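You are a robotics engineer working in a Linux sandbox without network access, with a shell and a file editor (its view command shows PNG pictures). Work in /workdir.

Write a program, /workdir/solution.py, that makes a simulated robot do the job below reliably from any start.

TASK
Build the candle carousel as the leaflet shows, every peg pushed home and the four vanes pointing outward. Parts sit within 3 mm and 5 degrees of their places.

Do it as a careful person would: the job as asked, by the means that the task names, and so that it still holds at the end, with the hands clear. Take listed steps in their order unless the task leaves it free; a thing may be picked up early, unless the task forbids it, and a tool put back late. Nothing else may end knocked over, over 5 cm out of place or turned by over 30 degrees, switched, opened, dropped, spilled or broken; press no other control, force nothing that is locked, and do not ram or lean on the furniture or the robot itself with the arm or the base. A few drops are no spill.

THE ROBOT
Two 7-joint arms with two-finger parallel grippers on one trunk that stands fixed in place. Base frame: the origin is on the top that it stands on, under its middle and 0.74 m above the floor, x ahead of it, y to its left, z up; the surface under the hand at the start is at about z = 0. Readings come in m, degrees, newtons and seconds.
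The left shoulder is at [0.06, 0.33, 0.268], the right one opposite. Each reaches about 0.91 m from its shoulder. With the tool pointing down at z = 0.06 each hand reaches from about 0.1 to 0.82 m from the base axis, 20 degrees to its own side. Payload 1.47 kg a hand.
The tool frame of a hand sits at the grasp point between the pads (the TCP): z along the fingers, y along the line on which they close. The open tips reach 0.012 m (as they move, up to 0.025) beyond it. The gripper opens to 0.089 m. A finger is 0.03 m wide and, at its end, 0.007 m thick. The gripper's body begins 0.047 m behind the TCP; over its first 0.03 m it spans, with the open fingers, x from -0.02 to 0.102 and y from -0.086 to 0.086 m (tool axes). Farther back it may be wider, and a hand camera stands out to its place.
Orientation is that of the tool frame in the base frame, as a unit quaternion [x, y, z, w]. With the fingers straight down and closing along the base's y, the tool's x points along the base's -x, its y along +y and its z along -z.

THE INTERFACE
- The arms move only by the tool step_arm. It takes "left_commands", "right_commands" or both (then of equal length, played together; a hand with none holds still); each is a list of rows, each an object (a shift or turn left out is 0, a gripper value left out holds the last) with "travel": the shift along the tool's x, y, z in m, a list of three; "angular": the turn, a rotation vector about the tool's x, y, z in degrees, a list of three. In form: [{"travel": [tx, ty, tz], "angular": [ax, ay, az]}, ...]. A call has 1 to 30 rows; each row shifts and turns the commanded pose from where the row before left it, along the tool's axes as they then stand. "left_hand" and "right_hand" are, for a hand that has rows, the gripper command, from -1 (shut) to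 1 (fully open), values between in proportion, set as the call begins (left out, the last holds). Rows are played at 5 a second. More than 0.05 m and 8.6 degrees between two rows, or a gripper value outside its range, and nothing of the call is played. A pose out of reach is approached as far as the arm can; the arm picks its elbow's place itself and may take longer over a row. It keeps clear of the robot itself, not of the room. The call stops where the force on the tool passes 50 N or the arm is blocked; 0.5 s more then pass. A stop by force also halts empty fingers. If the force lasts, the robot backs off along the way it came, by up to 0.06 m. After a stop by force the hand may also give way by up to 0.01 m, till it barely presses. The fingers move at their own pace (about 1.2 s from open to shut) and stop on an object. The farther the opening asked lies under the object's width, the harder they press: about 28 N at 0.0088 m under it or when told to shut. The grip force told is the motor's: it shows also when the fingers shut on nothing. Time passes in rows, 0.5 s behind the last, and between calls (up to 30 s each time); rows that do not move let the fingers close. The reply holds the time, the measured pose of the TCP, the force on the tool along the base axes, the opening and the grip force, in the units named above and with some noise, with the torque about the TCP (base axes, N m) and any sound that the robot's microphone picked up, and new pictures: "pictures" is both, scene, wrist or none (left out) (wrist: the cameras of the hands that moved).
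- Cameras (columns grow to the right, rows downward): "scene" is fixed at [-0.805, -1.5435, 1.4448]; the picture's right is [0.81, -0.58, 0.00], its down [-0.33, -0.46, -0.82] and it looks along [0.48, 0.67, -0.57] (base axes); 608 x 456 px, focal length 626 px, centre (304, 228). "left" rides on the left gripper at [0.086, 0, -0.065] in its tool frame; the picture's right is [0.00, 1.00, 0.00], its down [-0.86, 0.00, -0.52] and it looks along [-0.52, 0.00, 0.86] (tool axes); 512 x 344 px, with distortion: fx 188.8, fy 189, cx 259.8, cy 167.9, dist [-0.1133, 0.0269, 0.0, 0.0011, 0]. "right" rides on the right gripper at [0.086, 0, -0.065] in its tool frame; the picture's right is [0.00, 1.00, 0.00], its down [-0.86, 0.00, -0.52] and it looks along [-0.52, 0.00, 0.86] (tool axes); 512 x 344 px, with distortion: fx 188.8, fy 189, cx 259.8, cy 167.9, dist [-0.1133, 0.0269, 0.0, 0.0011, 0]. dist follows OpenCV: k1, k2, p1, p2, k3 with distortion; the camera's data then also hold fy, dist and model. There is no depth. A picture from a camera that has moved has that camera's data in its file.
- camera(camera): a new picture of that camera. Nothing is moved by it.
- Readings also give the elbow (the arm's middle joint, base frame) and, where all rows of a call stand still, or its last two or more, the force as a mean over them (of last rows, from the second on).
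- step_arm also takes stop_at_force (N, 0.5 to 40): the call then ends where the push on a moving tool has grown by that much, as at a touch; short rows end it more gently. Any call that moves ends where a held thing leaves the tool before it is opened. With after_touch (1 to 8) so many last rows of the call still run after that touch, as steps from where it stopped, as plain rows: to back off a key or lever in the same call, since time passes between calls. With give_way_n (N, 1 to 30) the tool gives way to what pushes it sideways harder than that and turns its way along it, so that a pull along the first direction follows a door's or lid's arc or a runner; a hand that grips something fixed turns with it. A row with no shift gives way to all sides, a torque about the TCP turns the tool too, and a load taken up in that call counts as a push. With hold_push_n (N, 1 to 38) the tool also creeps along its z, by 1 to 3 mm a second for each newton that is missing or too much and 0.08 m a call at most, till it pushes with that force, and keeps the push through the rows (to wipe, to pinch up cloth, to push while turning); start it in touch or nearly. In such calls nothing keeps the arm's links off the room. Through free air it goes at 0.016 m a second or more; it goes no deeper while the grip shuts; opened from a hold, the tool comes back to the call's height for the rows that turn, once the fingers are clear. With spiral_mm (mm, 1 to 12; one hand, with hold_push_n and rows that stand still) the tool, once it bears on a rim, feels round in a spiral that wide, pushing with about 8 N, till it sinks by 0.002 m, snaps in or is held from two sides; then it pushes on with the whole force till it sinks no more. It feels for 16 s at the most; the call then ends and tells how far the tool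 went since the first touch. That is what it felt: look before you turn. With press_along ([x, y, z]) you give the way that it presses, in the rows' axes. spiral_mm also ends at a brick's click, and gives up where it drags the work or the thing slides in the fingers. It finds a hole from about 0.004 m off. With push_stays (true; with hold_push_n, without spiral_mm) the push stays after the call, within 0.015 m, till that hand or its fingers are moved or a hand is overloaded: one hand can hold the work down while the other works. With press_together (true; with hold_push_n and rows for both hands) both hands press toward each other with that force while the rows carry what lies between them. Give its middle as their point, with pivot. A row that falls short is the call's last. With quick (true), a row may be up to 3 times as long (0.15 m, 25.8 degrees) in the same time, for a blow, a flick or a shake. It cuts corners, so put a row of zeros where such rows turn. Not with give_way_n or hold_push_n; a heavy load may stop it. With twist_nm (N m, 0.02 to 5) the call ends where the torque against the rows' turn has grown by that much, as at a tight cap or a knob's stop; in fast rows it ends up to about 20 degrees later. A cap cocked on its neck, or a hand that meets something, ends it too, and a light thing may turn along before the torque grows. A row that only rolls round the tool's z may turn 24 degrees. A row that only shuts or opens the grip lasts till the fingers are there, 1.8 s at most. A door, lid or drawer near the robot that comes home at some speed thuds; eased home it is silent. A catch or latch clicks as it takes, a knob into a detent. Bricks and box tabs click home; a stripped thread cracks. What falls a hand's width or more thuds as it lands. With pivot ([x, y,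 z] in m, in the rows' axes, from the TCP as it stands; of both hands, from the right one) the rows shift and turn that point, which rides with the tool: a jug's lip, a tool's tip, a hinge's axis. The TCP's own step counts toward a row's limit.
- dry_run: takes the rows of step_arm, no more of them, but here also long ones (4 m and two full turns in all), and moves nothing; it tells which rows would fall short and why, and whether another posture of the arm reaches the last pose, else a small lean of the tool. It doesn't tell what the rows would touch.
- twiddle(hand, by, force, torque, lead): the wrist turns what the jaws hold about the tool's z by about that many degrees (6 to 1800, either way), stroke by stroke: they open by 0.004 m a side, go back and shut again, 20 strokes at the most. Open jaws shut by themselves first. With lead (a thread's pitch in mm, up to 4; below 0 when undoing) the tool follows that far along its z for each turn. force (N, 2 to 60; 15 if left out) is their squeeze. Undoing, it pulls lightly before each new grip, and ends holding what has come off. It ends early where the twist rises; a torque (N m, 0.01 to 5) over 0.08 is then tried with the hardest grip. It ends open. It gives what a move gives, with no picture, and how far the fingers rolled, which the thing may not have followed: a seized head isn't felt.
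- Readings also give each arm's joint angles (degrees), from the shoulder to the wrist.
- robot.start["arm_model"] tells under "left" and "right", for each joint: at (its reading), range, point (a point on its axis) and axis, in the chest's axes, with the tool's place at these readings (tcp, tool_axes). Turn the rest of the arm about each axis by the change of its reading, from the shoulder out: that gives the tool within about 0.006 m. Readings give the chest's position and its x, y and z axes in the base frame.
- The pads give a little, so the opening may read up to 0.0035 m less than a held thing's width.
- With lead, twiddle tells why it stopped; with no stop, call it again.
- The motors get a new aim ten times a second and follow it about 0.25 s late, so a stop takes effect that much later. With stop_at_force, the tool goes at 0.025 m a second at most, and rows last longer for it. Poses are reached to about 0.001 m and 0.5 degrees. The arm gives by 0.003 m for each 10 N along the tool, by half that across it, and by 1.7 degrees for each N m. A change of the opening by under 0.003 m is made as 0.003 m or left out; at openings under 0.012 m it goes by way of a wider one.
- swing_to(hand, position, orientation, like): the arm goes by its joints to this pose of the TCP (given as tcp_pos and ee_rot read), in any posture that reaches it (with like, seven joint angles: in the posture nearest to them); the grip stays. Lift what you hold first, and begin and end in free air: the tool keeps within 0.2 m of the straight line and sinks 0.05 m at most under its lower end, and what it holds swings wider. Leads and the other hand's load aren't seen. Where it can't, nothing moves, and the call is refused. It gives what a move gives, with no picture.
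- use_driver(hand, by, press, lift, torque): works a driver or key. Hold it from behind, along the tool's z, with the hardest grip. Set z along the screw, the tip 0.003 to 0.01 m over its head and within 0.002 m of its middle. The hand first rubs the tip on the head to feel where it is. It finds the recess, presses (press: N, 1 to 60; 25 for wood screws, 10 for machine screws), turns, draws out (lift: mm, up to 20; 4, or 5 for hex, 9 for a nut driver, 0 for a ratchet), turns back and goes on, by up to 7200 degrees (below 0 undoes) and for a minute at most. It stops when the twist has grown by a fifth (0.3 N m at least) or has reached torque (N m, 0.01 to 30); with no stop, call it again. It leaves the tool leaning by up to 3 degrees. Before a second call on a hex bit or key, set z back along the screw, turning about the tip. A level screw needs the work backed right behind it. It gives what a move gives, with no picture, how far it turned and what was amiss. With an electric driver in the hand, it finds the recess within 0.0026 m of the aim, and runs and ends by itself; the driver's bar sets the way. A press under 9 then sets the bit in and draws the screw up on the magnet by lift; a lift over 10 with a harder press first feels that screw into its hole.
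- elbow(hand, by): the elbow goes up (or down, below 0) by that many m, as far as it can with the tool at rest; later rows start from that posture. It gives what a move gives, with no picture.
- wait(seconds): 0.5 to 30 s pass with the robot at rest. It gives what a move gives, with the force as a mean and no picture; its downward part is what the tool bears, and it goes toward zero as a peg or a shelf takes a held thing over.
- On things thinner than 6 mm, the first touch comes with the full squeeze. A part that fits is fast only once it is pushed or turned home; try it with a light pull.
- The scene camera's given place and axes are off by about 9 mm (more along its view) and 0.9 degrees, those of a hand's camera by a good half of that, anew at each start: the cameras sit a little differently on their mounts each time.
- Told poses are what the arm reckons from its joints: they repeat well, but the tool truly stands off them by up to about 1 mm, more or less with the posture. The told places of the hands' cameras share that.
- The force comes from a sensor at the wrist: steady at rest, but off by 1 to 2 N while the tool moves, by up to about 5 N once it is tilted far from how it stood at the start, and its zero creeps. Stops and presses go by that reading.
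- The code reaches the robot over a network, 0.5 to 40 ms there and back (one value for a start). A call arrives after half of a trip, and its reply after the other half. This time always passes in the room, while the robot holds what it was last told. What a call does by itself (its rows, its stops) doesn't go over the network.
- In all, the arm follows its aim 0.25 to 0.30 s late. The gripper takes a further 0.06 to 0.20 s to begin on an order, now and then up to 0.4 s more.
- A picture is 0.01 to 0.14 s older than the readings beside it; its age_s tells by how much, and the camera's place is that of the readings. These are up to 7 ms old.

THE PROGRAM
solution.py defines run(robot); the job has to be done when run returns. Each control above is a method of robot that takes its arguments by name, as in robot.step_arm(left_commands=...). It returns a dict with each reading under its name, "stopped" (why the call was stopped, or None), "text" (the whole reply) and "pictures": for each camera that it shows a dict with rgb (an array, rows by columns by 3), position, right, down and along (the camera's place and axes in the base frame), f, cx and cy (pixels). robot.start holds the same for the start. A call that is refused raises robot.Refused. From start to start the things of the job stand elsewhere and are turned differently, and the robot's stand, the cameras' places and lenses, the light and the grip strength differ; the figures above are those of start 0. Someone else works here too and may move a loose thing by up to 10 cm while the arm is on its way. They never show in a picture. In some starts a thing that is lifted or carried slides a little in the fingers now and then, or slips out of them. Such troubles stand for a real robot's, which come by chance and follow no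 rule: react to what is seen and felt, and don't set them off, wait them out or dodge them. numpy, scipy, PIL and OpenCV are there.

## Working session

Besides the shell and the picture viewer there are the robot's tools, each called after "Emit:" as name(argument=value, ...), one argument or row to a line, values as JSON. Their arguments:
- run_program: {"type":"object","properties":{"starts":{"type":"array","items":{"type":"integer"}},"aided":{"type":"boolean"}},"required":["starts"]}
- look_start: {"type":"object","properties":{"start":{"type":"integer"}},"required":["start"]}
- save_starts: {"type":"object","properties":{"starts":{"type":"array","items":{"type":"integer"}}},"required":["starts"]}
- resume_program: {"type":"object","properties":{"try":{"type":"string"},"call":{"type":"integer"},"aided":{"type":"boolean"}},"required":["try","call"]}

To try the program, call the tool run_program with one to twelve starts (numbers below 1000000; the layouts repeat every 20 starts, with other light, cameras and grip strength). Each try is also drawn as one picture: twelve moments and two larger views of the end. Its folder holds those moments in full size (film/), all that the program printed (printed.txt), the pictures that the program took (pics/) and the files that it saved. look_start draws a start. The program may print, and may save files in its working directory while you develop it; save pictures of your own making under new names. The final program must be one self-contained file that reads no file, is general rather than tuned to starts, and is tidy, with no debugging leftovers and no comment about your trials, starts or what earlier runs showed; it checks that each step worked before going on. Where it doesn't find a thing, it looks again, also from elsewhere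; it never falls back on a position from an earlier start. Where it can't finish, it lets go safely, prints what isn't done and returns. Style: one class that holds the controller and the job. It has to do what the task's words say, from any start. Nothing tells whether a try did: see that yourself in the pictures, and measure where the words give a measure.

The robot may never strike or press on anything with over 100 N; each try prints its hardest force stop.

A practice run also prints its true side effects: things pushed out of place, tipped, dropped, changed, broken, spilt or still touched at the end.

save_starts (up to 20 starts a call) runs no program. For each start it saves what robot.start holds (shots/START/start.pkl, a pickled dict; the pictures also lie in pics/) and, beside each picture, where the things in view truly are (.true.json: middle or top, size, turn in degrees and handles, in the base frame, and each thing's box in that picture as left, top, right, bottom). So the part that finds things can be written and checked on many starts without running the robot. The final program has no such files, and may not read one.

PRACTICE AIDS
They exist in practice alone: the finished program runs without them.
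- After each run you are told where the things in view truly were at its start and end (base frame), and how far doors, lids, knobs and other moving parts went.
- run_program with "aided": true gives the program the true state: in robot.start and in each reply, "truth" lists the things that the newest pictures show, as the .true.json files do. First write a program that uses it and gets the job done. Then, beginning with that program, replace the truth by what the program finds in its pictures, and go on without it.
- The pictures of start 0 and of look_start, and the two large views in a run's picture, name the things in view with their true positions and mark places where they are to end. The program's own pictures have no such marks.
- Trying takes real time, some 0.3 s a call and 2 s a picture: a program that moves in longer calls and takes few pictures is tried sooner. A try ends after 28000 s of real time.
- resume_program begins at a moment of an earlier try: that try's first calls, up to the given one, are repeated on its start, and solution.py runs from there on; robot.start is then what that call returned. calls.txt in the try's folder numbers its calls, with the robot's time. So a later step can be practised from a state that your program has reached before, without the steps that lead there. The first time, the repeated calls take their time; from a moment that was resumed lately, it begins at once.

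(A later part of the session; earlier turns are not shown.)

```bash
cd /workdir; cat dev/lab.py; cat dev/s3.py; cat dev/s4.py; cat dev/g1.py; cat dev/hook.py; cat dev/ed.py; cat build.py; ls runs | tail -30
```

```text
import os; os.environ['OMP_NUM_THREADS']='1'; os.environ['OPENBLAS_NUM_THREADS']='1'
import pickle,glob,time,json,sys
for f in sorted(glob.glob('/workdir/src/[a-g]*.py')): exec(compile(open(f).read(),f,'exec'))
from show import sheet
np.set_printoptions(precision=2,suppress=True,linewidth=170)
def load(run): return pickle.load(open('/workdir/runs/'+run+'/log.pkl','rb'))
def camrec(x=None):
    m=MOUNT.copy()
    if x is not None: m=shift(*x[:3])@m@from_twist(np.r_[0,0,0,x[3:]])
    return Record(mount=m)
def raw_view(p,cam):
    u,_,v=np.linalg.svd(np.array([p['right'],p['down'],p['along']]).T); T=np.eye(4); T[:3,:3]=u@v; T[:3,3]=np.array(p['position'])*1000
    return Record(image=p['rgb'].astype(np.float32)/255,rgb=p['rgb'],lens=(p['f'],p['fy'],p['cx'],p['cy'],*p['dist']),tool=T@inverse(MOUNT),slack=np.eye(4),camera=cam,opening=1000*p.get('width',.089),looks=read_colours(p['rgb']))
COL=[(128,128,128),(255,255,255),(255,128,0),(0,255,255),(255,0,255),(0,255,0),(0,0,255),(0,200,255),(255,255,0),(255,0,128),(200,200,200),(50,50,50)]
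def overlay(view,things,s=3,box=None,only=None,flip=True):
    m=cv2.resize(view.rgb[:,:,::-1],None,fx=s,fy=s,interpolation=cv2.INTER_CUBIC); allp=[]
    for k,t in enumerate(things):
        if only is not None and not any(t is o for o in only): continue
        e=visible_edges(view,things,k,5000)
        if not len(e.points): continue
        px=project(view,carry(in_camera(view,t),e.points)); allp.append(px)
        for p,w in zip(px,e.sides): cv2.circle(m,tuple(np.int32(((p+.5)*s-.5)*16)),12,(0,255,255) if w[0]!=w[1] else (255,0,255),-1,cv2.LINE_AA,4)
    if box=='auto' and allp:
        p=np.vstack(allp); box=(*np.maximum(p.min(0)-12,0),*(p.max(0)+12))
    if box is not None and box!='auto': b=np.int32(np.array(box)*s); m=m[b[1]:b[3],b[0]:b[2]]
    return m[::-1,::-1].copy() if flip else m

def paint(v):
    k=list(COLOURS); c=np.array([(0,0,0),(235,235,235),(170,110,60),(100,190,240),(30,50,130),(0,200,0),(0,0,255),(0,140,160),(255,120,255),(90,0,90),(0,0,0),(0,0,0)],float)
    return np.uint8(np.einsum('khw,kc->hwc',v.looks[k]/255,c[k]))[::-1,::-1].copy()

NAMES={'carousel base':'base','tree spindle':'spindle','turned pillar':'pillar','yoke bar':'yoke','rotor hub':'hub','wooden vane':'vane','carousel candle':'candle','parts board':'board'}
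MID=dict(base=(0,0,15.5),spindle=(0,0,90),pillar=(0,0,69),yoke=(0,0,8),hub=(0,0,10),vane=(42.5,0,1.5),candle=(0,0,37.5),board=(0,0,14))
def truths(L):
    out={}
    for p in L:
        for t in p['truth'] or []:
            if 'centre' in t: out[(t['name'],tuple(np.round(t['centre'],2)))]=t
    return list(out.values())
def versus(t,TR):
    c=carry(t.pose,MID[t.kind.name]); o=[x for x in TR if NAMES.get(x['name'])==t.kind.name]
    if not o: return 'no truth'
    x=min(o,key=lambda x:np.linalg.norm(np.array(x['centre'])*1000-c))
    return f"{t.kind.name} {c.round(0)} err {(c-np.array(x['centre'])*1000).round(1)} yaw {heading(t.pose[:3,0]):.0f}/{x['yaw']:.0f} tilt {lean(t.pose):.0f}/{x['tilt']:.0f} sc {t.score:.2f} n {t.shown:.0f}"

def unsnap(d):
    t=make_thing(KINDS[d['kind']],d['pose'],d['held']); t.home=d['home']; return t
def runviews(run):
    d=glob.glob('/workdir/runs/'+run+'*')[0] if '_' not in run else '/workdir/runs/'+run
    return pickle.load(open(d+'/views.pkl','rb'))[0]
def getview(V,k,after=False):
    """view k, the things then (or at the next view), the load"""
    d=V[k]; s=V[min(k+after,len(V)-1)]['state']; h=s['hands'][d['hand']]
    rgb=cv2.imdecode(d['png'],cv2.IMREAD_COLOR)
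    v=make_view(rgb,d['lens'],d['tool'],Record(mount=h['mount']),d['opening']); v.rgb=rgb; v.truth=d['truth']; v.site=h['site']
    return v,[unsnap(x) for x in s['things']],h['load'] and unsnap(h['load'])
def getjob(V,k):
    d=V[k]; s=d['state']; j=CarouselBuilder.__new__(CarouselBuilder); j.note=lambda r:None; CarouselBuilder.__init__(j,Record(start=None))
    j.things=[unsnap(x) for x in s['things']]
    if j.things: j.things[1].surveyed=s['surveyed']
    for h,x in zip(j.hands,s['hands']):
        for key in x:
            if key not in('load','grasp'): setattr(h,key,x[key])
        h.gripped=x.get('gripped',x['load'] and x['load']['pose']); h.load=x['load'] and unsnap(x['load']); h.grasp=h.load and h.load.kind.grasps[min(x['grasp'],len(h.load.kind.grasps)-1)]
    h=j.hands[d['hand']]; rgb=cv2.imdecode(d['png'],cv2.IMREAD_COLOR)
    v=make_view(rgb,d['lens'],d['tool'],h,d['opening']); v.rgb=rgb; v.truth=d['truth']
    return j,h,v
def stack(ims,cols=2):
    rows=[]
    for i in range(0,len(ims),cols):
        r=ims[i:i+cols]; H=max(m.shape[0] for m in r); rows.append(np.hstack([np.pad(m,((0,H-m.shape[0]),(0,0),(0,0))) for m in r]))
    w=max(r.shape[1] for r in rows)
    cv2.imwrite('/workdir/pics/a.png',np.vstack([np.pad(r,((0,0),(0,w-r.shape[1]),(0,0))) for r in rows]))
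class FakeRobot:
    start=None; Refused=KeyError; n=0
    def dry_run(s,**k): s.n+=1; return dict(text='every row is in reach')
def markjob(run,call,parked=True):
    s=pickle.load(open('/workdir/runs/'+run+'/views.pkl','rb'))[1][call]
    j=CarouselBuilder.__new__(CarouselBuilder); j.note=lambda r:None; CarouselBuilder.__init__(j,FakeRobot())
    j.things=[unsnap(x) for x in s['things']]; j.things[1].surveyed=s['surveyed']
    for h,x in zip(j.hands,s['hands']):
        for key in x:
            if key not in('load','grasp'): setattr(h,key,x[key])
        h.load=x['load'] and unsnap(x['load']); h.grasp=h.load and h.load.kind.grasps[min(x['grasp'],len(h.load.kind.grasps)-1)]
        if parked: h.pose=shift(230, 440 * h.side, 390) @ turn("z", 130 * h.side) @ DOWN; h.roll=0
        h.told=h.pose@inverse(h.offset)
    return j
def brief(p): return f"{p[:3,3].round().astype(int)} yaw {heading(-p[:3,0]):.0f} tilt {180-lean(p):.0f}"
# the job's first survey, offline
from lab import *
import lab
def survey_views(run):
    j=CarouselBuilder.__new__(CarouselBuilder); j.note=lambda r:None; CarouselBuilder.__init__(j,Record(start=None)); views=[]
    if os.path.exists(f'/workdir/runs/{run}/log.pkl'):
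        L=load(run)[:8]
        for p in L:
            T=shift(*1000*np.array(p['position'])); T[:3,:3]=np.array([p['right'],p['down'],p['along']]).T
            v=make_view(p['rgb'],(p['f'],p['fy'],p['cx'],p['cy'],*p['dist']),rigid(T)@inverse(MOUNT),j.hands[p['cam']=='right'],89); v.rgb=p['rgb']; views.append(v)
    else:
        L=runviews(run)[:8]
        for d in L:
            rgb=cv2.imdecode(d['png'],1); v=make_view(rgb,d['lens'],d['tool'],j.hands[d['hand']],d['opening']); v.rgb=rgb; views.append(v)
    return j,views,[x for d in L for x in d['truth'] or [] if 'centre' in x]
if __name__=='__main__':
  verbose=sys.argv[1]=='-v'
  for run in sys.argv[1+verbose:]:
    j,views,TR=survey_views(run); t0=time.time()
    j.find_board_and_base(views); t1=time.time()
    if verbose:
        _tp=lab.try_pose
        def tp(*a,**k):
            t=_tp(*a,**k); print('%.1f'%(time.time()-t1),'g',heading(a[3][:3,0]).round(),lean(a[3]).round(),versus(t,TR),'c %.2f m %.0f'%(t.colour,t.merit)); return t
        lab.try_pose=tp
    j.find_parts(views)
    print('==',run,'t %.0f %.0f'%(t1-t0,time.time()-t1),'missing',[n for n in ORDER if j.missing(KINDS[n])],'rss',__import__('resource').getrusage(0).ru_maxrss//1024,'min sc %.2f c %.2f'%(min(t.score for t in j.things),min(t.colour for t in j.things[1:])),flush=True)
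    for t in j.things[1:]:
        c=carry(t.pose,MID[t.kind.name]); e=min([np.linalg.norm(c-1000*np.array(x['centre'])) for x in TR if NAMES.get(x['name'])==t.kind.name] or [99])
        if e>3.5 or t.score<.55 or t.kind.name=='vane' and lean(t.pose)>5: print('   ',versus(t,TR),'c %.2f'%t.colour,flush=True)
# store first surveys as states
from s3 import *
out=pickle.load(open('states.pkl','rb')) if os.path.exists('states.pkl') else {}
for run in sys.argv[1:]:
    k=int(run.split('start')[1])%20
    j,views,TR=survey_views(run); j.find_board_and_base(views); j.find_parts(views)
    out[k]=[dict(kind=t.kind.name,pose=t.pose,held=False,home=t.home) for t in j.things]; print(k,len(out[k]),flush=True)
    pickle.dump(out,open('states.pkl','wb'))
# bias of held and seated parts against the truth, by the gamma used for edge positions
from lab import *
import lab,re
runs=sys.argv[2:]; kind=sys.argv[1]
for run in runs:
    V=runviews(run); out={g:[[],[],[]] for g in (1,1.6,2.2)}
    for k,d in enumerate(V[:-1]):
        s=d['state']; h=s['hands'][d['hand']]; prev=V[k-1]['state']['hands'][d['hand']] if k else h
        held=h['load'] and h['load']['kind']==kind
        left=not h['load'] and prev['load'] and prev['load']['kind']==kind and V[k-1]['hand']==d['hand'] and s['things'][-1]['kind']==kind
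        if not(held or left): continue
        j,hand,v=getjob(V,k); im=v.image; TR=[x for x in d['truth'] or [] if NAMES.get(x['name'])==kind]
        if not TR: continue
        for g in out:
            v.image=im**g/ (0.5**(g-1)*g) if g!=1 else im
            if held:
                t=make_thing(KINDS[kind],hand.gripped,True); site=carry(hand.gripped,hand.site); dw=turn("y", heading(-hand.pose[2, 2::-2]))
                fit([v], j.things+[t],[free(t,(0.8,0.5,6,1,6,1),site,hand.gripped,axes=dw)],(7,4,2.5,1.5)); pose=hand.pose@t.pose
            else:
                t=j.things[-1]; seat=j.nearest_seat(t.kind,t.pose); t.pose=seat.pose
                fit([v], j.things, [free(t, (1, 1, 5, 4, 4, 10), seat.foot, seat.pose)], (8, 5, 3, 2, 1.5)); pose=t.pose
            c=carry(pose,MID[kind]); e=min((c-1000*np.array(x['centre']) for x in TR),key=np.linalg.norm)
            if np.linalg.norm(e)<8: out[g][0 if held else 1].append(e[2]); out[g][2].append(t.score)
    print(run,' | '.join('g%.1f held %.1f±%.1f seated %.1f±%.1f sc %.2f'%(g,np.mean(a),np.std(a),np.mean(b),np.std(b),np.mean(c)) for g,(a,b,c) in out.items()),flush=True)
import os,time,pickle,traceback,re
try:
    import threadpoolctl; threadpoolctl.threadpool_limits(1)
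except Exception: pass
cv2.setNumThreads(1)
np.set_printoptions(precision=1,suppress=True,linewidth=200,floatmode='fixed')
LOG=open('log.txt','w',buffering=1); G=Record(t=0,truth={},views=[],depth=0,job=None,dry=0)
NAMES={'carousel base':'base','tree spindle':'spindle','turned pillar':'pillar','yoke bar':'yoke','rotor hub':'hub','wooden vane':'vane','carousel candle':'candle','parts board':'board'}
MID=dict(base=(0,0,15.5),spindle=(0,0,90),pillar=(0,0,69),yoke=(0,0,8),hub=(0,0,10),vane=(42.5,0,1.5),candle=(0,0,37.5),board=(0,0,14))
def log(*a): print('%6.1f %5.1f'%(G.t,time.process_time()),' '*G.depth,*a,file=LOG)
def versus(t,pose=None):
    pose=t.pose if pose is None else pose
    c=carry(pose,MID[t.kind.name]); o=[x for x in G.truth or [] if NAMES.get(x['name'])==t.kind.name]
    s=f"{t.kind.name} {c.round().astype(int)} yaw {heading(pose[:3,0]):.0f} tilt {lean(pose):.1f}"
    if o:
        x=min(o,key=lambda x:np.linalg.norm(np.array(x['centre'])*1000-c)); s+=f" err {c-np.array(x['centre'])*1000} true {x.get('yaw') or 0:.0f}/{x.get('tilt') or 0:.1f}"
    return s+" sc %.2f n %.0f c %.2f"%(getattr(t,'score',-1),getattr(t,'shown',-1),getattr(t,'colour',-1))
def brief(p): 
    return f"{p[:3,3].round().astype(int)} yaw {heading(-p[:3,0]):.0f} tilt {180-lean(p):.0f}"
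def snap(t): return dict(kind=t.kind.name,pose=t.pose,held=t.held,home=t.home)
def state(j): return dict(things=[snap(t) for t in j.things],surveyed=getattr(j.things[1],'surveyed',None) if j.things else None,surveys=j.surveys,hands=[dict(mount=h.mount,told_mount=h.told_mount,offset=h.offset,pose=h.pose,opening=h.opening,roll=h.roll,calibrated=h.calibrated,load=h.load and snap(h.load),site=getattr(h,'site',None),gripped=getattr(h,'gripped',None),grasp=h.load and [g is h.grasp for g in h.load.kind.grasps].index(True)) for h in j.hands])
def unsnap(d):
    t=make_thing(KINDS[d['kind']],d['pose'],d['held']); t.home=d['home']; return t
def restore(j,s):
    j.things=[unsnap(d) for d in s['things']]; j.surveys=s['surveys']
    if j.things: j.things[1].surveyed=s['surveyed']
    for h,d in zip(j.hands,s['hands']):
        h.mount,h.offset,h.calibrated,h.site=d['mount'],d['offset'],d['calibrated'],d['site']; h.told_mount=d.get('told_mount',MOUNT); h.pose=h.told@h.offset; h.gripped=d.get('gripped',d['load'] and d['load']['pose'])
        h.tries=0; h.load=d['load'] and unsnap(d['load']); h.grasp=h.load and h.load.kind.grasps[d['grasp']]
class Spy:
    def __init__(s,r): s.r=r; s.start=r.start; s.Refused=r.Refused; s.n=0
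    def __getattr__(s,name):
        def call(**kw):
            s.n+=1; rep=getattr(s.r,name)(**kw); G.t=rep.get('t',G.t); G.rep=rep
            if rep.get('truth'): G.truth=rep['truth']
            if name=='dry_run':
                G.dry+=1
                if 'every row' not in rep['text']: log('dry',rep['text'][:230].replace('\n',' '))
            else:
                o=[l for l in rep['text'].split('\n') if not(l.split(':')[0].split('_')[0] in('left','right','t','truth') or 'joints allow' in l or l.startswith('hardest press') or l.startswith(('chest','pictures','the force is')))]
                if o: log('NOTE',' | '.join(o)[:300])
                if rep.get('stopped') or 'leant on' in rep['text']:
                    log('STOP call',s.n,*[f"{k}={np.round(rep[k],3).tolist()}" for k in rep if any(w in k for w in('tcp_pos','ee_rot','ft_force','moment','joint','elbow','width')) and k.split('_')[0]+'_commands' in kw])
            return rep
        return call
def wrapm(name,before=None,after=None):
    f=getattr(CarouselBuilder,name)
    def g(self,*a,**k):
        if before: before(self,*a,**k)
        G.depth+=1
        try: r=f(self,*a,**k)
        except Exception as e:
            G.depth-=1
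            if not getattr(e,'told',0): e.told=1; log('!!',name,repr(e))
            raise
        G.depth-=1
        if after: after(self,r,*a,**k)
        return r
    setattr(CarouselBuilder,name,g)
def after_look(j,v,h):
    p=G.rep['pictures'][h.name]; v.index=len(G.views)
    G.views.append(dict(png=cv2.imencode('.png',np.asarray(p['rgb']),[cv2.IMWRITE_PNG_COMPRESSION,1])[1],tool=v.tool,lens=v.lens,opening=v.opening,hand=j.hands.index(h) if 0 else int(h.side<0),state=state(j),truth=G.truth,call=j.robot.n)); log('look',v.index,h.name,brief(h.pose))
wrapm('look',after=after_look)
def after_survey(j,r):
    log('mounts',*[to_twist(inverse(h.told_mount)@h.mount) for h in j.hands],'told',*[(h.told_mount-MOUNT)[:3,3] for h in j.hands])
    for t in j.things: log('  ',versus(t),'HOME'*bool(t.home))
wrapm('survey',lambda j:log('survey'),after_survey)
def mark(j,what):
    log('==',what,'call',j.robot.n); G.marks[j.robot.n]=state(j)
G.marks={}
wrapm('pick',lambda j,k:mark(j,'pick '+k.name))
wrapm('deliver',lambda j,h:mark(j,'deliver '+h.name))
wrapm('plan_pick',after=lambda j,r,k:log('plan',r and (r.hand.name,brief(r.pose),'site',r.grasp.site.round().tolist(),'w',r.grasp.width,r.opening,'ho',r.grasp.handovers,'cost %.1f'%r.cost),'dry',G.dry))
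wrapm('seat',lambda j,h,p:log('seat',brief(p.pose),'cost %.1f'%p.cost),lambda j,r,h,p:log('seated',versus(j.things[-1])))
wrapm('plan_meeting',after=lambda j,r,g,t:log('meeting',r and (brief(r.pose),brief(r.pose@t.pose),'cost %.1f %.1f'%(r.cost,t.cost))))
wrapm('take',after=lambda j,r,h,t,p,o:log('took w %.1f'%h.opening,'F',h.force))
wrapm('true_rotor',lambda j:mark(j,'true'),lambda j,r:log('truing',r))
wrapm('set_down',lambda j,h:log('set_down'))
def b_load(j,h,v): G.was=h.load.pose
wrapm('sight_load',b_load,lambda j,r,h,v:log('load',versus(G.best,h.pose@h.load.pose),'moved',to_twist(shift(*-carry(G.was,h.site))@h.load.pose@inverse(G.was)@shift(*carry(G.was,h.site)))))
wrapm('sight_carousel',after=lambda j,r,*a:log('sight',' ; '.join(versus(t) for t in j.things if t.kind.name=='base' or t.home and t.kind.name in('spindle','hub'))))
def b_feed(j,h,goal,*a): G.trace=[]; G.goal=goal; G.f0=h.force; G.tip=np.zeros(3)
def b_settle(j,h,goal,tip=np.zeros(3)): G.tip=tip; G.n0=j.robot.n
def a_settle(j,r,h,goal,*a):
    if G.goal is not None: G.trace.append('[%d:%.1f,%.1f]'%(j.robot.n-G.n0,*carry(turn('z',-heading(G.goal[:3,0])),carry(h.pose,G.tip)-carry(G.goal,G.tip))[:2]))
wrapm('settle',b_settle,a_settle)
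def a_feed(j,r,h,goal,*a): log('feed',r,' '.join(G.trace)); G.goal=None
G.goal=None
wrapm('feed',b_feed,a_feed)
_play=CarouselBuilder.play
def play(j,h,poses,rest=1,**k):
    r=_play(j,h,poses,rest,**k)
    if G.goal is not None:
        d=carry(h.pose,G.tip)-carry(G.goal,G.tip); f=h.force-G.f0; R=turn('z',-heading(G.goal[:3,0])); d=carry(R,d); f=carry(R,f)
        if np.abs(f).max()>.9: G.trace.append('(%.1f,%.1f,%.1f|%.1f,%.1f,%.1f)'%(*d,*f))
    elif len(poses) and apart(h.pose,poses[-1])[0]>2: log('residual',apart(h.pose,poses[-1]))
    return r
CarouselBuilder.play=play
_conv=convincing
def convincing(t):
    r=_conv(t); G.best=t
    if t and hasattr(t,'kind') and not t.held and (G.depth<=2 and G.inpick or not r and t.colour>.4): log('seen' if r else 'unconvincing',versus(t))
    return r
G.inpick=0
wrapm('take',lambda j,*a:setattr(G,'inpick',1),lambda j,*a:setattr(G,'inpick',0))
def run(robot):
    global MOST_SETBACKS
    spy=Spy(robot); j=G.job=CarouselBuilder(spy); env=dict(globals(),j=j,spy=spy)
    try:
        for part in HOOK.split(';'):
            if part.startswith('most='): MOST_SETBACKS=int(part[5:])
            if part.startswith('from='):
                r,n=part[5:].split(':'); restore(j,pickle.load(open(f'/workdir/runs/{r}/views.pkl','rb'))[1][int(n)]); spy.n=int(n)
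                sv=j.survey; j.survey=lambda: setattr(j,'survey',sv); rc=j.recover; j.recover=lambda: setattr(j,'recover',rc)
            if part.startswith('exec='): exec(open('/workdir/dev/'+part[5:]).read(),env)
        j.build()
    except SystemExit: pass
    except Exception: traceback.print_exc(file=LOG); print(traceback.format_exc()[-600:])
    finally:
        log('end calls',spy.n,'views',len(G.views)); pickle.dump((G.views,G.marks),open('views.pkl','wb'))
def sub(f,a,b):
    f='/workdir/'+f; s=open(f).read(); assert s.count(a)==1,(s.count(a),f,a); open(f,'w').write(s.replace(a,b))
def between(f,a,b,new):
    f='/workdir/'+f; s=open(f).read(); assert s.count(a)==1,(s.count(a),a); i=s.index(a); j=s.index(b,i+1); open(f,'w').write(s[:i]+new+s[j:])
G='src/g_job.py'
C='src/c_parts.py'; D='src/d_see.py'; F='src/e_find.py'; P='src/f_plan.py'
import glob,sys
s=''.join(open(f).read() for f in sorted(glob.glob('/workdir/src/[a-g]_*.py')))
if len(sys.argv)>1:
    s+=f"\n\nHOOK={sys.argv[1]!r}\nexec(compile(open('/workdir/dev/hook.py').read(),'hook.py','exec'))\n"
open('/workdir/solution.py','w').write(s); compile(s,'solution.py','exec'); print(len(s.split('\n')),'lines')
016_start7
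017_start7
018_start7
019_start7
020_start1
020_start5
020_start7
021_start200
021_start201
021_start202
021_start204
021_start206
021_start209
021_start211
021_start212
021_start214
021_start217
021_start218
021_start219
022_start200
022_start202
022_start203
022_start204
022_start208
022_start209
022_start212
022_start213
022_start216
022_start217
023_start208
```

```bash
cd /workdir; for r in 022_start204 022_start212; do echo $r; grep -n -B7 -A3 '!!' runs/$r/log.txt | cut -c1-200 | head -60; done
```

```text
022_start204
192- 806.0  81.8  == deliver right call 557
193- 807.1  81.9   look 55 right [ 360 -117  108] yaw -178 tilt 25
194- 807.1  82.1   load vane [ 338 -122   84] yaw -173 tilt 76.7 err [-0.9 -2.1  1.0] true -174/79.0 sc 0.74 n 81 c 0.91 moved [ 0.0 -0.0  0.0  0.0  0.0  0.0]
195- 807.1  83.2   meeting ('[400   0 330] yaw 124 tilt 46', '[373  58 355] yaw 150 tilt 46', 'cost 11.1 50.0')
196- 815.9  83.3   look 56 right [401  -2 331] yaw 124 tilt 46
197- 815.9  83.5   load vane [390  27 318] yaw 123 tilt 94.9 err [-0.8 -2.3  0.1] true 123/97.0 sc 0.79 n 91 c 0.96 moved [-0.0 -0.0 -0.0 -0.1  0.0  0.1]
198- 825.0  83.8     look 57 left [355  96 398] yaw 150 tilt 46
199: 825.0  84.6    !! take RuntimeError('the vane is not where it was')
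200- 825.0  84.6  survey
201- 831.8  84.6   residual [2.1 0.2]
202- 839.7  84.7   look 58 left [247 105 270] yaw 45 tilt 15
022_start212
192- 804.4  89.4  == deliver right call 566
193- 805.5  89.5   look 56 right [ 346 -113  109] yaw 177 tilt 25
194- 805.5  89.7   load vane [ 324 -115   85] yaw -179 tilt 76.7 err [-0.2 -0.4  1.3] true -179/76.0 sc 0.72 n 77 c 0.94 moved [ 0.0 -0.0  0.0  0.0  0.0  0.0]
195- 805.5  90.8   meeting ('[400   0 330] yaw 124 tilt 46', '[373  58 355] yaw 150 tilt 46', 'cost 11.2 50.0')
196- 815.0  90.9   look 57 right [400  -1 330] yaw 124 tilt 46
197- 815.0  91.1   load vane [390  28 318] yaw 122 tilt 94.9 err [ 0.1 -1.4  1.7] true 123/94.0 sc 0.79 n 84 c 0.97 moved [-0.1  0.0  0.1  0.0  0.1  0.2]
198- 824.0  91.4     look 58 left [355  97 397] yaw 150 tilt 46
199: 824.0  92.1    !! take RuntimeError('the vane is not where it was')
200- 824.0  92.1  survey
201- 837.8  92.3   look 59 left [246 106 270] yaw 45 tilt 15
202- 842.2  92.4   look 60 left [252 197 270] yaw 135 tilt 15
203- 846.4  92.5   look 61 left [324  63 269] yaw -145 tilt 15
204- 850.4  92.6   look 62 left [252 199 271] yaw -70 tilt 15
205- 850.4  93.7   seen base [325  24  28] yaw -90 tilt 0.2 err [-0.1 -1.3  0.2] true -90/0.0 sc 0.59 n 956 c 0.82
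206- 850.4  93.7   seen base [325  24  28] yaw -90 tilt 0.2 err [-0.1 -1.3  0.2] true -90/0.0 sc 0.59 n 956 c 0.82
207- 850.4  95.6   seen vane [ 384 -203   28] yaw -90 tilt 5.8 err [-0.7 -0.1  0.9] true -90/6.0 sc 0.89 n 137 c 0.96
208- 850.4  95.7   seen vane [ 444 -204   28] yaw -90 tilt 6.1 err [-0.6 -0.6  1.0] true -90/6.0 sc 0.83 n 111 c 0.97
209- 850.4  95.7   unconvincing vane [ 179 -248   17] yaw 141 tilt 80.1 err [-0.8 -2.8 -0.7] true 139/83.0 sc 0.52 n 63 c 0.38
210: 850.4  95.7  !! survey TypeError("can't multiply sequence by non-int of type 'numpy.bool'")
211-Traceback (most recent call last):
212-  File "hook.py", line 116, in run
213-  File "solution.py", line 1752, in build
```

```bash
cd /workdir; for r in 022_start213 022_start217; do echo $r; grep -n -B4 '!!' runs/$r/log.txt | cut -c1-200 | head -60; done; cat dev/v.py
```

```text
022_start213
108- 421.6  60.1    sight base [281  21  29] yaw -98 tilt 0.1 err [-0.9  0.7  1.0] true -98/0.0 sc 0.54 n 389 c 0.91 ; spindle [280  20 119] yaw 83 tilt 0.8 err [-1.8 -0.2  1.4] true -39/0.0 sc 0.64 n
109- 442.7  60.1    feed True [0:-0.3,-0.0] (0.1,0.1,13.7|0.7,-0.0,1.4) (0.4,0.1,13.3|1.9,-0.7,3.0) (0.2,0.2,6.9|1.4,-0.1,0.4) (0.3,0.4,1.0|-0.2,-0.3,2.5) (0.3,0.4,1.0|-0.3,-1.3,5.5) (0.3,0.0,1.0|-0.3
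110- 448.7  60.2    look 32 left [200 -18 157] yaw 7 tilt 19
111- 448.7  60.4    sight base [281  21  29] yaw -98 tilt 0.1 err [-1.1  0.8  0.5] true -98/0.0 sc 0.52 n 318 c 0.91 ; spindle [280  20 119] yaw 82 tilt 0.4 err [-1.5  0.2  1.0] true -39/0.0 sc 0.66 n
112: 448.7  60.5   !! seat RuntimeError('the candle is not home')
--
150- 544.8  74.4    sight base [282  19  29] yaw -98 tilt 0.1 err [-0.0 -0.5  0.7] true -98/0.0 sc 0.56 n 399 c 0.84 ; spindle [283  20 119] yaw 81 tilt 0.8 err [ 1.2 -0.1  1.2] true -39/0.0 sc 0.60 n
151- 564.9  74.4    feed True [0:-0.2,0.4] (0.2,0.5,13.8|1.0,0.3,2.0) (0.1,0.5,13.8|1.5,0.0,2.3) (0.2,0.5,11.7|1.5,-0.1,0.1) (0.0,0.3,8.9|0.8,1.3,0.4) (0.0,0.2,1.2|-0.6,0.7,2.8) (0.1,0.1,1.2|-1.2,1.4,
152- 570.6  74.5    look 45 left [361  58 158] yaw -173 tilt 17
153- 570.6  74.7    sight base [282  20  28] yaw -98 tilt 0.1 err [-0.2 -0.4  0.3] true -98/0.0 sc 0.53 n 320 c 0.84 ; spindle [283  19 119] yaw 81 tilt 0.6 err [ 0.8 -0.8  0.8] true -39/0.0 sc 0.61 n
154: 570.6  74.8   !! seat RuntimeError('the candle is not home')
--
192- 672.2  88.5    sight base [281  20  29] yaw -98 tilt 0.0 err [-1.0  0.4  0.5] true -98/0.0 sc 0.53 n 389 c 0.82 ; spindle [280  21 119] yaw 80 tilt 0.5 err [-1.8  0.6  1.0] true -39/0.0 sc 0.66 n
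193- 693.4  88.6    feed True [0:0.1,0.6] (0.1,0.2,12.8|0.3,-1.2,1.7) (0.1,0.2,0.9|-0.3,-0.9,1.8) (-0.1,0.3,0.9|-0.3,-1.0,3.1) (0.1,0.3,0.9|0.2,-2.0,5.7) (0.1,0.4,0.9|-0.0,-1.3,3.3)
194- 699.2  88.7    look 58 left [212  74 157] yaw -7 tilt 18
195- 699.2  89.0    sight base [281  20  28] yaw -98 tilt 0.0 err [-0.9  0.2  0.5] true -98/0.0 sc 0.53 n 343 c 0.82 ; spindle [281  20 119] yaw 81 tilt 0.1 err [-1.2  1.0  1.0] true -39/0.0 sc 0.68 n
196: 699.2  89.0   !! seat RuntimeError('the candle is not home')
--
254- 877.8 108.1    sight base [281  21  29] yaw -98 tilt 0.1 err [-0.9  0.5  0.7] true -98/0.0 sc 0.52 n 354 c 0.82 ; spindle [280  21 119] yaw 80 tilt 0.8 err [-2.1  1.6  1.2] true -39/0.0 sc 0.69 n
255- 897.8 108.2    feed True [0:-0.3,-0.1] (0.3,0.1,13.7|1.0,0.2,1.8) (0.5,-0.0,13.2|1.5,0.4,2.3) (0.4,0.3,1.2|0.4,0.1,2.7) (0.4,0.3,1.2|1.4,-0.8,6.1)
256- 903.8 108.3    look 77 left [213  81 158] yaw -23 tilt 18
257- 903.8 108.6    sight base [281  21  28] yaw -98 tilt 0.0 err [-0.7  0.6  0.4] true -98/0.0 sc 0.50 n 308 c 0.82 ; spindle [281  20 119] yaw 81 tilt 0.1 err [-0.9  1.4  0.9] true -39/0.0 sc 0.72 n
258: 903.8 108.7   !! seat RuntimeError('the candle is not home')
--
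302-1030.2 122.2   residual [3.0 0.5]
303-1031.2 124.2   plan ('left', '[450  50  38] yaw 32 tilt 16', 'site', [0, 0, 10], 'w', 57, 75, 'ho', 0, 'cost 9.8') dry 73
304-1041.0 124.2     residual [2.2 0.4]
305-1042.9 124.3     look 91 left [433  42  95] yaw 32 tilt 16
306:1042.9 124.6    !! take RuntimeError('the hub is not where it was')
--
366-1190.9 145.0   seated hub [281  20 194] yaw -143 tilt 0.3 err [-1.0 -0.1  1.3] true -143/0.0 sc 0.80 n 243 c 0.97
367-1190.9 145.0  == pick vane call 766
368-1196.9 151.8   plan ('right', '[ 310 -119   67] yaw -163 tilt 10', 'site', [0, 0, -8], 'w', 6.6, 24.6, 'ho', 1, 'cost 42.7') dry 136
369-1211.3 152.0     look 105 right [ 317 -113  126] yaw -163 tilt 9
370:1220.9 152.4    !! take RuntimeError('the fingers closed to 0.0 mm on the vane')
022_start217
190- 806.5  96.3   plan ('right', '[ 274 -226   59] yaw -90 tilt 33', 'site', [10.0, 0.0, 6.0], 'w', 12, 30, 'ho', 0, 'cost 22.4') dry 75
191- 816.4  96.4     look 54 right [ 273 -260  110] yaw -90 tilt 33
192- 827.9  96.8    took w 12.4 F [-0.3  1.0  0.1]
193- 832.2  96.9   look 55 right [ 276 -228  119] yaw -90 tilt 35
194: 832.2  97.4   !! sight_load RuntimeError('the vane is not seen in the fingers')
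--
257-1047.3 117.0   seated vane [ 203 -131  204] yaw -140 tilt 2.9 err [ 0.4 -1.5  1.5] true -140/3.0 sc 0.77 n 96 c 0.96
258-1047.3 117.0  == pick vane call 710
259-1052.9 118.0   plan ('right', '[ 405 -186   55] yaw -10 tilt 7', 'site', [0, 0, -8], 'w', 6.6, 24.6, 'ho', 1, 'cost 52.0') dry 97
260-1065.1 118.1     look 74 right [ 414 -185  116] yaw -10 tilt 7
261:1065.1 118.4    !! take RuntimeError('the vane lies otherwise than it seemed')
--
303-1142.8 131.1   plan ('right', '[ 411 -267   61] yaw 73 tilt 31', 'site', [70.0, -10.0, 1.0], 'w', 1.6, 19.6, 'ho', 1, 'cost 38.4') dry 106
304-1157.4 131.3     look 83 right [ 405 -296  114] yaw 73 tilt 31
305-1157.4 131.6     unconvincing vane [ 415 -230   30] yaw -97 tilt 119.7 err [-1.3  1.5  6.1] true 82/6.0 sc 0.40 n 51 c 0.98
306-1157.4 131.6     unconvincing vane [ 417 -231   29] yaw -100 tilt 119.0 err [ 0.5 -0.4  5.4] true 82/6.0 sc 0.34 n 53 c 0.97
307:1157.4 131.6    !! take RuntimeError('the vane is not where it was')
--
379-1349.6 156.3   seated vane [295 -52 205] yaw 40 tilt 2.2 err [-1.1 -0.5  1.5] true 40/3.0 sc 0.83 n 106 c 0.97
380-1349.6 156.3  == pick vane call 881
381-1356.1 157.1   plan ('right', '[ 407 -261   55] yaw 82 tilt 12', 'site', [10.0, 0.0, 6.0], 'w', 12, 32, 'ho', 0, 'cost 26.0') dry 134
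382-1368.2 157.3     look 100 right [ 397 -255  114] yaw 82 tilt 13
383:1379.8 157.7    !! take RuntimeError('the fingers closed to 0.0 mm on the vane')
--
425-1461.1 170.3   plan ('left', '[ 410 -255   57] yaw 75 tilt 17', 'site', [10.0, 0.0, 6.0], 'w', 12, 26, 'ho', 0, 'cost 40.5') dry 142
426-1475.3 170.5     look 109 left [ 399 -243  114] yaw 75 tilt 17
427-1483.8 170.9     NOTE stopped in row 1 (left hand): the held thing left the tool; the commanded pose is now the measured one
428-1483.8 170.9     STOP call 948 left_tcp_pos=[0.409, -0.254, 0.061] left_ee_rot=[-0.604, 0.779, -0.166, -0.012] left_ft_force=[-0.2, -0.8, -0.7] left_moment=[0.06, -0.06, 0.03] left_gripper_width=0
429:1483.8 170.9    !! take RuntimeError('the left arm: stopped in row 1 (left hand): the held thing left the tool; the commanded pose is now the measured one')
--
470-1533.7 183.1  == pick vane call 972
471-1552.7 184.5   plan ('right', '[ 415 -257   54] yaw 74 tilt 13', 'site', [10.0, 0.0, 6.0], 'w', 12, 22, 'ho', 0, 'cost 58.3') dry 149
472-1566.5 184.7     look 118 right [ 407 -245  112] yaw 74 tilt 13
473-1577.6 185.1     residual [2.6 0.2]
474:1577.6 185.1    !! take RuntimeError('the fingers closed to 0.0 mm on the vane')
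# python3 v.py RUN k[:x0,y0,x1,y1][+] ... ; raw + overlay (+: after the job's fits)
from lab import *
V=runviews(sys.argv[1]); ims=[]; os.system('rm -f /workdir/pics/a.png')
for a in sys.argv[2:]:
    after=a.endswith('+'); a=a.rstrip('+')
    k,_,b=a.partition(':'); j,h,v=getjob(V,int(k)); box=tuple(map(int,b.split(','))) if b else None
    L=[h.load] if h.load else []
    if after:
        if L: j.sight_load(h,v)
        j.sight_carousel(v,L)
    s=1.25 if box is None else min(640/(box[2]-box[0]),480/(box[3]-box[1]))
    ims.append(overlay(v,[],s,box)); ims.append(overlay(v,j.things+L,s,box))
stack(ims)
```

```bash
cd /workdir/dev; timeout 200 python3 v.py 022_start217 74 83 100 109; grep -n 'vane' ../runs/022_start217/log.txt | cut -c1-170 | sed -n 1,75p
```

```text
19:  51.3  34.4     vane [ 274 -253   28] yaw -90 tilt 3.3 err [-0.6 -0.5 -0.1] true -90/3.0 sc 0.90 n 254 c 0.96 
20:  51.3  34.4     vane [ 334 -253   28] yaw -90 tilt 3.0 err [-0.5 -0.4  0.0] true -90/3.0 sc 0.90 n 266 c 0.97 
24:  51.3  34.4     vane [ 184 -284   25] yaw 121 tilt 75.2 err [-0.7 -1.1  0.6] true 121/77.0 sc 0.71 n 267 c 0.84 
25:  51.3  34.4     vane [ 413 -232   31] yaw -100 tilt 124.0 err [-2.1 -0.7  6.5] true 83/7.0 sc 0.51 n 194 c 0.92 
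189: 801.9  96.0  == pick vane call 558
194: 832.2  97.4   !! sight_load RuntimeError('the vane is not seen in the fingers')
209: 896.2 110.6     vane [ 335 -254   28] yaw -90 tilt 6.5 err [-0.4 -1.0  0.6] true -90/6.0 sc 0.90 n 266 c 0.97 
210: 896.2 110.6     vane [ 184 -284   24] yaw 121 tilt 75.3 err [-0.7 -1.0  0.4] true 121/77.0 sc 0.71 n 267 c 0.84 
211: 896.2 110.6     vane [ 413 -232   30] yaw -100 tilt 126.5 err [-3.4 -0.8  6.2] true 82/6.0 sc 0.51 n 194 c 0.92 
221: 896.2 110.6     vane [ 275 -254   27] yaw -90 tilt 4.8 err [-0.7 -0.8 -0.1] true -90/8.0 sc 0.89 n 241 c 0.96 
222: 896.2 110.6  == pick vane call 606
227: 938.1 112.0   load vane [ 276 -256   88] yaw -90 tilt 7.6 err [ 0.2 -1.9 -0.1] true -90/8.0 sc 0.68 n 22 c 0.92 moved [ 0.2  0.0 -1.6  0.0  1.2  0.0]
230: 939.2 112.3   load vane [ 276 -256   88] yaw -90 tilt 7.6 err [ 0.3 -1.9 -0.0] true -90/8.0 sc 0.65 n 22 c 0.91 moved [ 0.0  0.0 -0.0  0.0 -0.0  0.0]
233: 948.0 112.7    load vane [212 -48 231] yaw 131 tilt 0.6 err [-1.2  0.1 -0.8] true 131/1.0 sc 0.73 n 22 c 0.97 moved [ 0.1 -0.0  0.1  0.0  0.0  0.0]
238: 979.4 113.8   seated vane [210 -46 203] yaw 130 tilt 2.7 err [-0.2 -1.0  1.4] true 130/3.0 sc 0.75 n 91 c 0.96
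239: 979.4 113.8  == pick vane call 657
246:1008.0 115.1   load vane [ 335 -254   88] yaw -90 tilt 6.7 err [ 0.7 -1.5  0.5] true -90/6.0 sc 0.61 n 21 c 0.87 moved [-0.1  0.1 -0.2 -0.0 -0.0  0.1]
249:1009.1 115.4   load vane [ 335 -254   87] yaw -90 tilt 6.7 err [ 0.8 -1.5  0.5] true -90/6.0 sc 0.60 n 21 c 0.87 moved [ 0.0 -0.0  0.0  0.0 -0.0 -0.0]
252:1015.6 115.8    load vane [ 204 -131  231] yaw -139 tilt 0.7 err [-0.5 -1.4  0.5] true -139/0.0 sc 0.68 n 22 c 0.90 moved [-0.0  0.0 -0.0 -0.0 -0.0  0.0]
257:1047.3 117.0   seated vane [ 203 -131  204] yaw -140 tilt 2.9 err [ 0.4 -1.5  1.5] true -140/3.0 sc 0.77 n 96 c 0.96
258:1047.3 117.0  == pick vane call 710
261:1065.1 118.4    !! take RuntimeError('the vane lies otherwise than it seemed')
273:1126.0 126.5   seen vane [ 184 -284   24] yaw 121 tilt 74.9 err [-0.5 -1.4  0.2] true 121/77.0 sc 0.75 n 237 c 0.91
274:1126.0 126.7   seen vane [ 416 -232   28] yaw -105 tilt 118.0 err [ 0.1 -1.0  3.7] true 82/6.0 sc 0.53 n 199 c 0.94
284:1126.0 129.4   seen vane [210 -46 204] yaw 130 tilt 2.9 err [-0.1 -1.0  1.1] true 130/3.0 sc 0.85 n 556 c 0.97
285:1126.0 129.5   seen vane [ 203 -131  204] yaw -140 tilt 3.3 err [ 0.2 -1.0  1.9] true -140/3.0 sc 0.82 n 264 c 0.97
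289:1126.0 129.6     vane [ 184 -284   24] yaw 121 tilt 74.9 err [-0.5 -1.4  0.2] true 121/77.0 sc 0.71 n 267 c 0.84 
290:1126.0 129.6     vane [ 416 -232   28] yaw -105 tilt 118.0 err [ 0.1 -1.0  3.7] true 82/6.0 sc 0.51 n 194 c 0.92 
300:1126.0 129.6     vane [210 -46 204] yaw 130 tilt 2.9 err [-0.1 -1.0  1.1] true 130/3.0 sc 0.83 n 683 c 0.96 HOME
301:1126.0 129.6     vane [ 203 -131  204] yaw -140 tilt 3.3 err [ 0.2 -1.0  1.9] true -140/3.0 sc 0.79 n 265 c 0.96 HOME
302:1126.0 129.6  == pick vane call 753
305:1157.4 131.6     unconvincing vane [ 415 -230   30] yaw -97 tilt 119.7 err [-1.3  1.5  6.1] true 82/6.0 sc 0.40 n 51 c 0.98
306:1157.4 131.6     unconvincing vane [ 417 -231   29] yaw -100 tilt 119.0 err [ 0.5 -0.4  5.4] true 82/6.0 sc 0.34 n 53 c 0.97
307:1157.4 131.6    !! take RuntimeError('the vane is not where it was')
319:1216.6 140.0   seen vane [ 184 -284   24] yaw 121 tilt 75.2 err [-0.5 -1.2  0.2] true 121/77.0 sc 0.69 n 215 c 0.89
329:1216.6 142.7   seen vane [210 -46 204] yaw 130 tilt 3.1 err [-0.0 -1.1  1.0] true 130/3.0 sc 0.85 n 423 c 0.97
330:1216.6 143.0   seen vane [ 203 -131  204] yaw -140 tilt 3.2 err [ 0.3 -1.3  2.0] true -140/3.0 sc 0.83 n 315 c 0.97
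331:1216.6 143.1   unconvincing vane [ 214 -253   27] yaw -90 tilt 3.7 err [29.2 29.5  3.4] true 121/77.0 sc 0.08 n 194 c 0.19
332:1216.6 143.3   unconvincing vane [ 275 -254   27] yaw -89 tilt 3.7 err [90.4 29.4  3.4] true 121/77.0 sc 0.05 n 241 c 0.14
333:1216.6 143.4   unconvincing vane [ 334 -254   27] yaw -90 tilt 3.8 err [-81.6 -22.6   3.4] true 82/6.0 sc 0.06 n 274 c 0.16
334:1216.6 143.5   unconvincing vane [ 395 -253   27] yaw -90 tilt 4.7 err [-20.8 -22.5   2.8] true 82/6.0 sc 0.12 n 281 c 0.21
335:1216.6 143.9   unconvincing vane [ 288 -139  204] yaw -51 tilt 4.3 err [84.9 -9.4  1.8] true -140/3.0 sc 0.09 n 373 c 0.21
336:1216.6 144.3   unconvincing vane [296 -52 206] yaw 40 tilt 1.4 err [86.4 -7.2  2.7] true 130/3.0 sc 0.08 n 516 c 0.11
337:1216.6 149.7   seen vane [ 416 -232   25] yaw 82 tilt 6.2 err [-0.2 -1.1  0.6] true 82/6.0 sc 0.75 n 254 c 0.95
341:1216.6 149.7     vane [ 184 -284   24] yaw 121 tilt 75.2 err [-0.5 -1.2  0.2] true 121/77.0 sc 0.71 n 267 c 0.84 
351:1216.6 149.7     vane [210 -46 204] yaw 130 tilt 3.1 err [-0.0 -1.1  1.0] true 130/3.0 sc 0.85 n 484 c 0.96 HOME
352:1216.6 149.7     vane [ 203 -131  204] yaw -140 tilt 3.2 err [ 0.3 -1.3  2.0] true -140/3.0 sc 0.81 n 326 c 0.96 HOME
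353:1216.6 149.7     vane [ 416 -232   25] yaw 82 tilt 6.2 err [-0.2 -1.1  0.6] true 82/6.0 sc 0.75 n 254 c 0.95 
354:1216.6 149.7  == pick vane call 795
359:1266.7 152.4   load vane [ 185 -283   85] yaw 121 tilt 73.6 err [ 0.6 -0.4  1.1] true 121/76.0 sc 0.75 n 124 c 0.95 moved [-0.1  0.1 -0.1 -0.1 -0.0  0.2]
362:1267.8 152.7   load vane [ 184 -283   85] yaw 121 tilt 73.6 err [ 0.5 -0.4  1.1] true 121/76.0 sc 0.75 n 124 c 0.95 moved [ 0.0  0.0 -0.0 -0.0  0.0 -0.0]
365:1277.9 153.7   load vane [385  16 303] yaw 35 tilt 68.5 err [ 0.1 -1.1  1.7] true 35/70.0 sc 0.73 n 129 c 0.98 moved [ 0.1  0.1  0.1  0.0 -0.0  0.1]
371:1311.5 154.6   load vane [385  18 302] yaw 35 tilt 69.3 err [-0.9  0.1  0.6] true 35/70.0 sc 0.74 n 42 c 0.94 moved [-0.0  0.2 -0.2 -0.1 -0.3  0.2]
374:1317.2 155.0    load vane [295 -53 233] yaw 40 tilt 1.8 err [0.1 0.2 0.7] true 41/3.0 sc 0.77 n 36 c 0.98 moved [-0.1 -0.1 -0.2  0.0  0.1 -0.0]
379:1349.6 156.3   seated vane [295 -52 205] yaw 40 tilt 2.2 err [-1.1 -0.5  1.5] true 40/3.0 sc 0.83 n 106 c 0.97
380:1349.6 156.3  == pick vane call 881
383:1379.8 157.7    !! take RuntimeError('the fingers closed to 0.0 mm on the vane')
404:1444.1 168.5   seen vane [210 -45 204] yaw 130 tilt 3.4 err [-0.6 -1.5  1.7] true 130/3.0 sc 0.85 n 555 c 0.97
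405:1444.1 168.6   seen vane [ 203 -131  204] yaw -140 tilt 2.8 err [-0.1 -0.7  1.3] true -140/3.0 sc 0.81 n 268 c 0.97
406:1444.1 168.8   seen vane [ 422 -231   24] yaw 75 tilt 10.8 err [-1.5 -0.8  3.8] true 74/11.0 sc 0.64 n 215 c 0.96
407:1444.1 169.0   seen vane [296 -53 204] yaw 40 tilt 2.5 err [-0.2 -0.9  1.3] true 40/3.0 sc 0.86 n 499 c 0.98
420:1444.1 169.1     vane [210 -45 204] yaw 130 tilt 3.4 err [-0.6 -1.5  1.7] true 130/3.0 sc 0.83 n 681 c 0.96 HOME
421:1444.1 169.1     vane [ 203 -131  204] yaw -140 tilt 2.8 err [-0.1 -0.7  1.3] true -140/3.0 sc 0.80 n 270 c 0.96 HOME
422:1444.1 169.1     vane [ 422 -231   24] yaw 75 tilt 10.8 err [-1.5 -0.8  3.8] true 74/11.0 sc 0.75 n 254 c 0.95 
423:1444.1 169.1     vane [296 -53 204] yaw 40 tilt 2.5 err [-0.2 -0.9  1.3] true 40/3.0 sc 0.84 n 574 c 0.97 HOME
424:1444.1 169.1  == pick vane call 930
450:1533.7 182.5   seen vane [210 -45 204] yaw 130 tilt 3.5 err [ 0.2 -1.4  1.5] true 130/3.0 sc 0.84 n 426 c 0.98
451:1533.7 182.7   seen vane [ 203 -131  204] yaw -140 tilt 2.9 err [-0.1 -0.6  1.4] true -140/3.0 sc 0.85 n 325 c 0.97
452:1533.7 182.8   seen vane [ 426 -231   22] yaw 74 tilt 10.5 err [-1.2 -0.4  2.6] true 73/13.0 sc 0.70 n 247 c 0.92
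453:1533.7 183.1   seen vane [296 -53 204] yaw 40 tilt 2.5 err [-0.2 -0.7  1.2] true 40/3.0 sc 0.86 n 550 c 0.97
466:1533.7 183.1     vane [210 -45 204] yaw 130 tilt 3.5 err [ 0.2 -1.4  1.5] true 130/3.0 sc 0.84 n 489 c 0.96 HOME
467:1533.7 183.1     vane [ 203 -131  204] yaw -140 tilt 2.9 err [-0.1 -0.6  1.4] true -140/3.0 sc 0.83 n 333 c 0.96 HOME
468:1533.7 183.1     vane [ 426 -231   22] yaw 74 tilt 10.5 err [-1.2 -0.4  2.6] true 73/13.0 sc 0.75 n 254 c 0.95 
469:1533.7 183.1     vane [296 -53 204] yaw 40 tilt 2.5 err [-0.2 -0.7  1.2] true 40/3.0 sc 0.84 n 614 c 0.97 HOME
470:1533.7 183.1  == pick vane call 972
```

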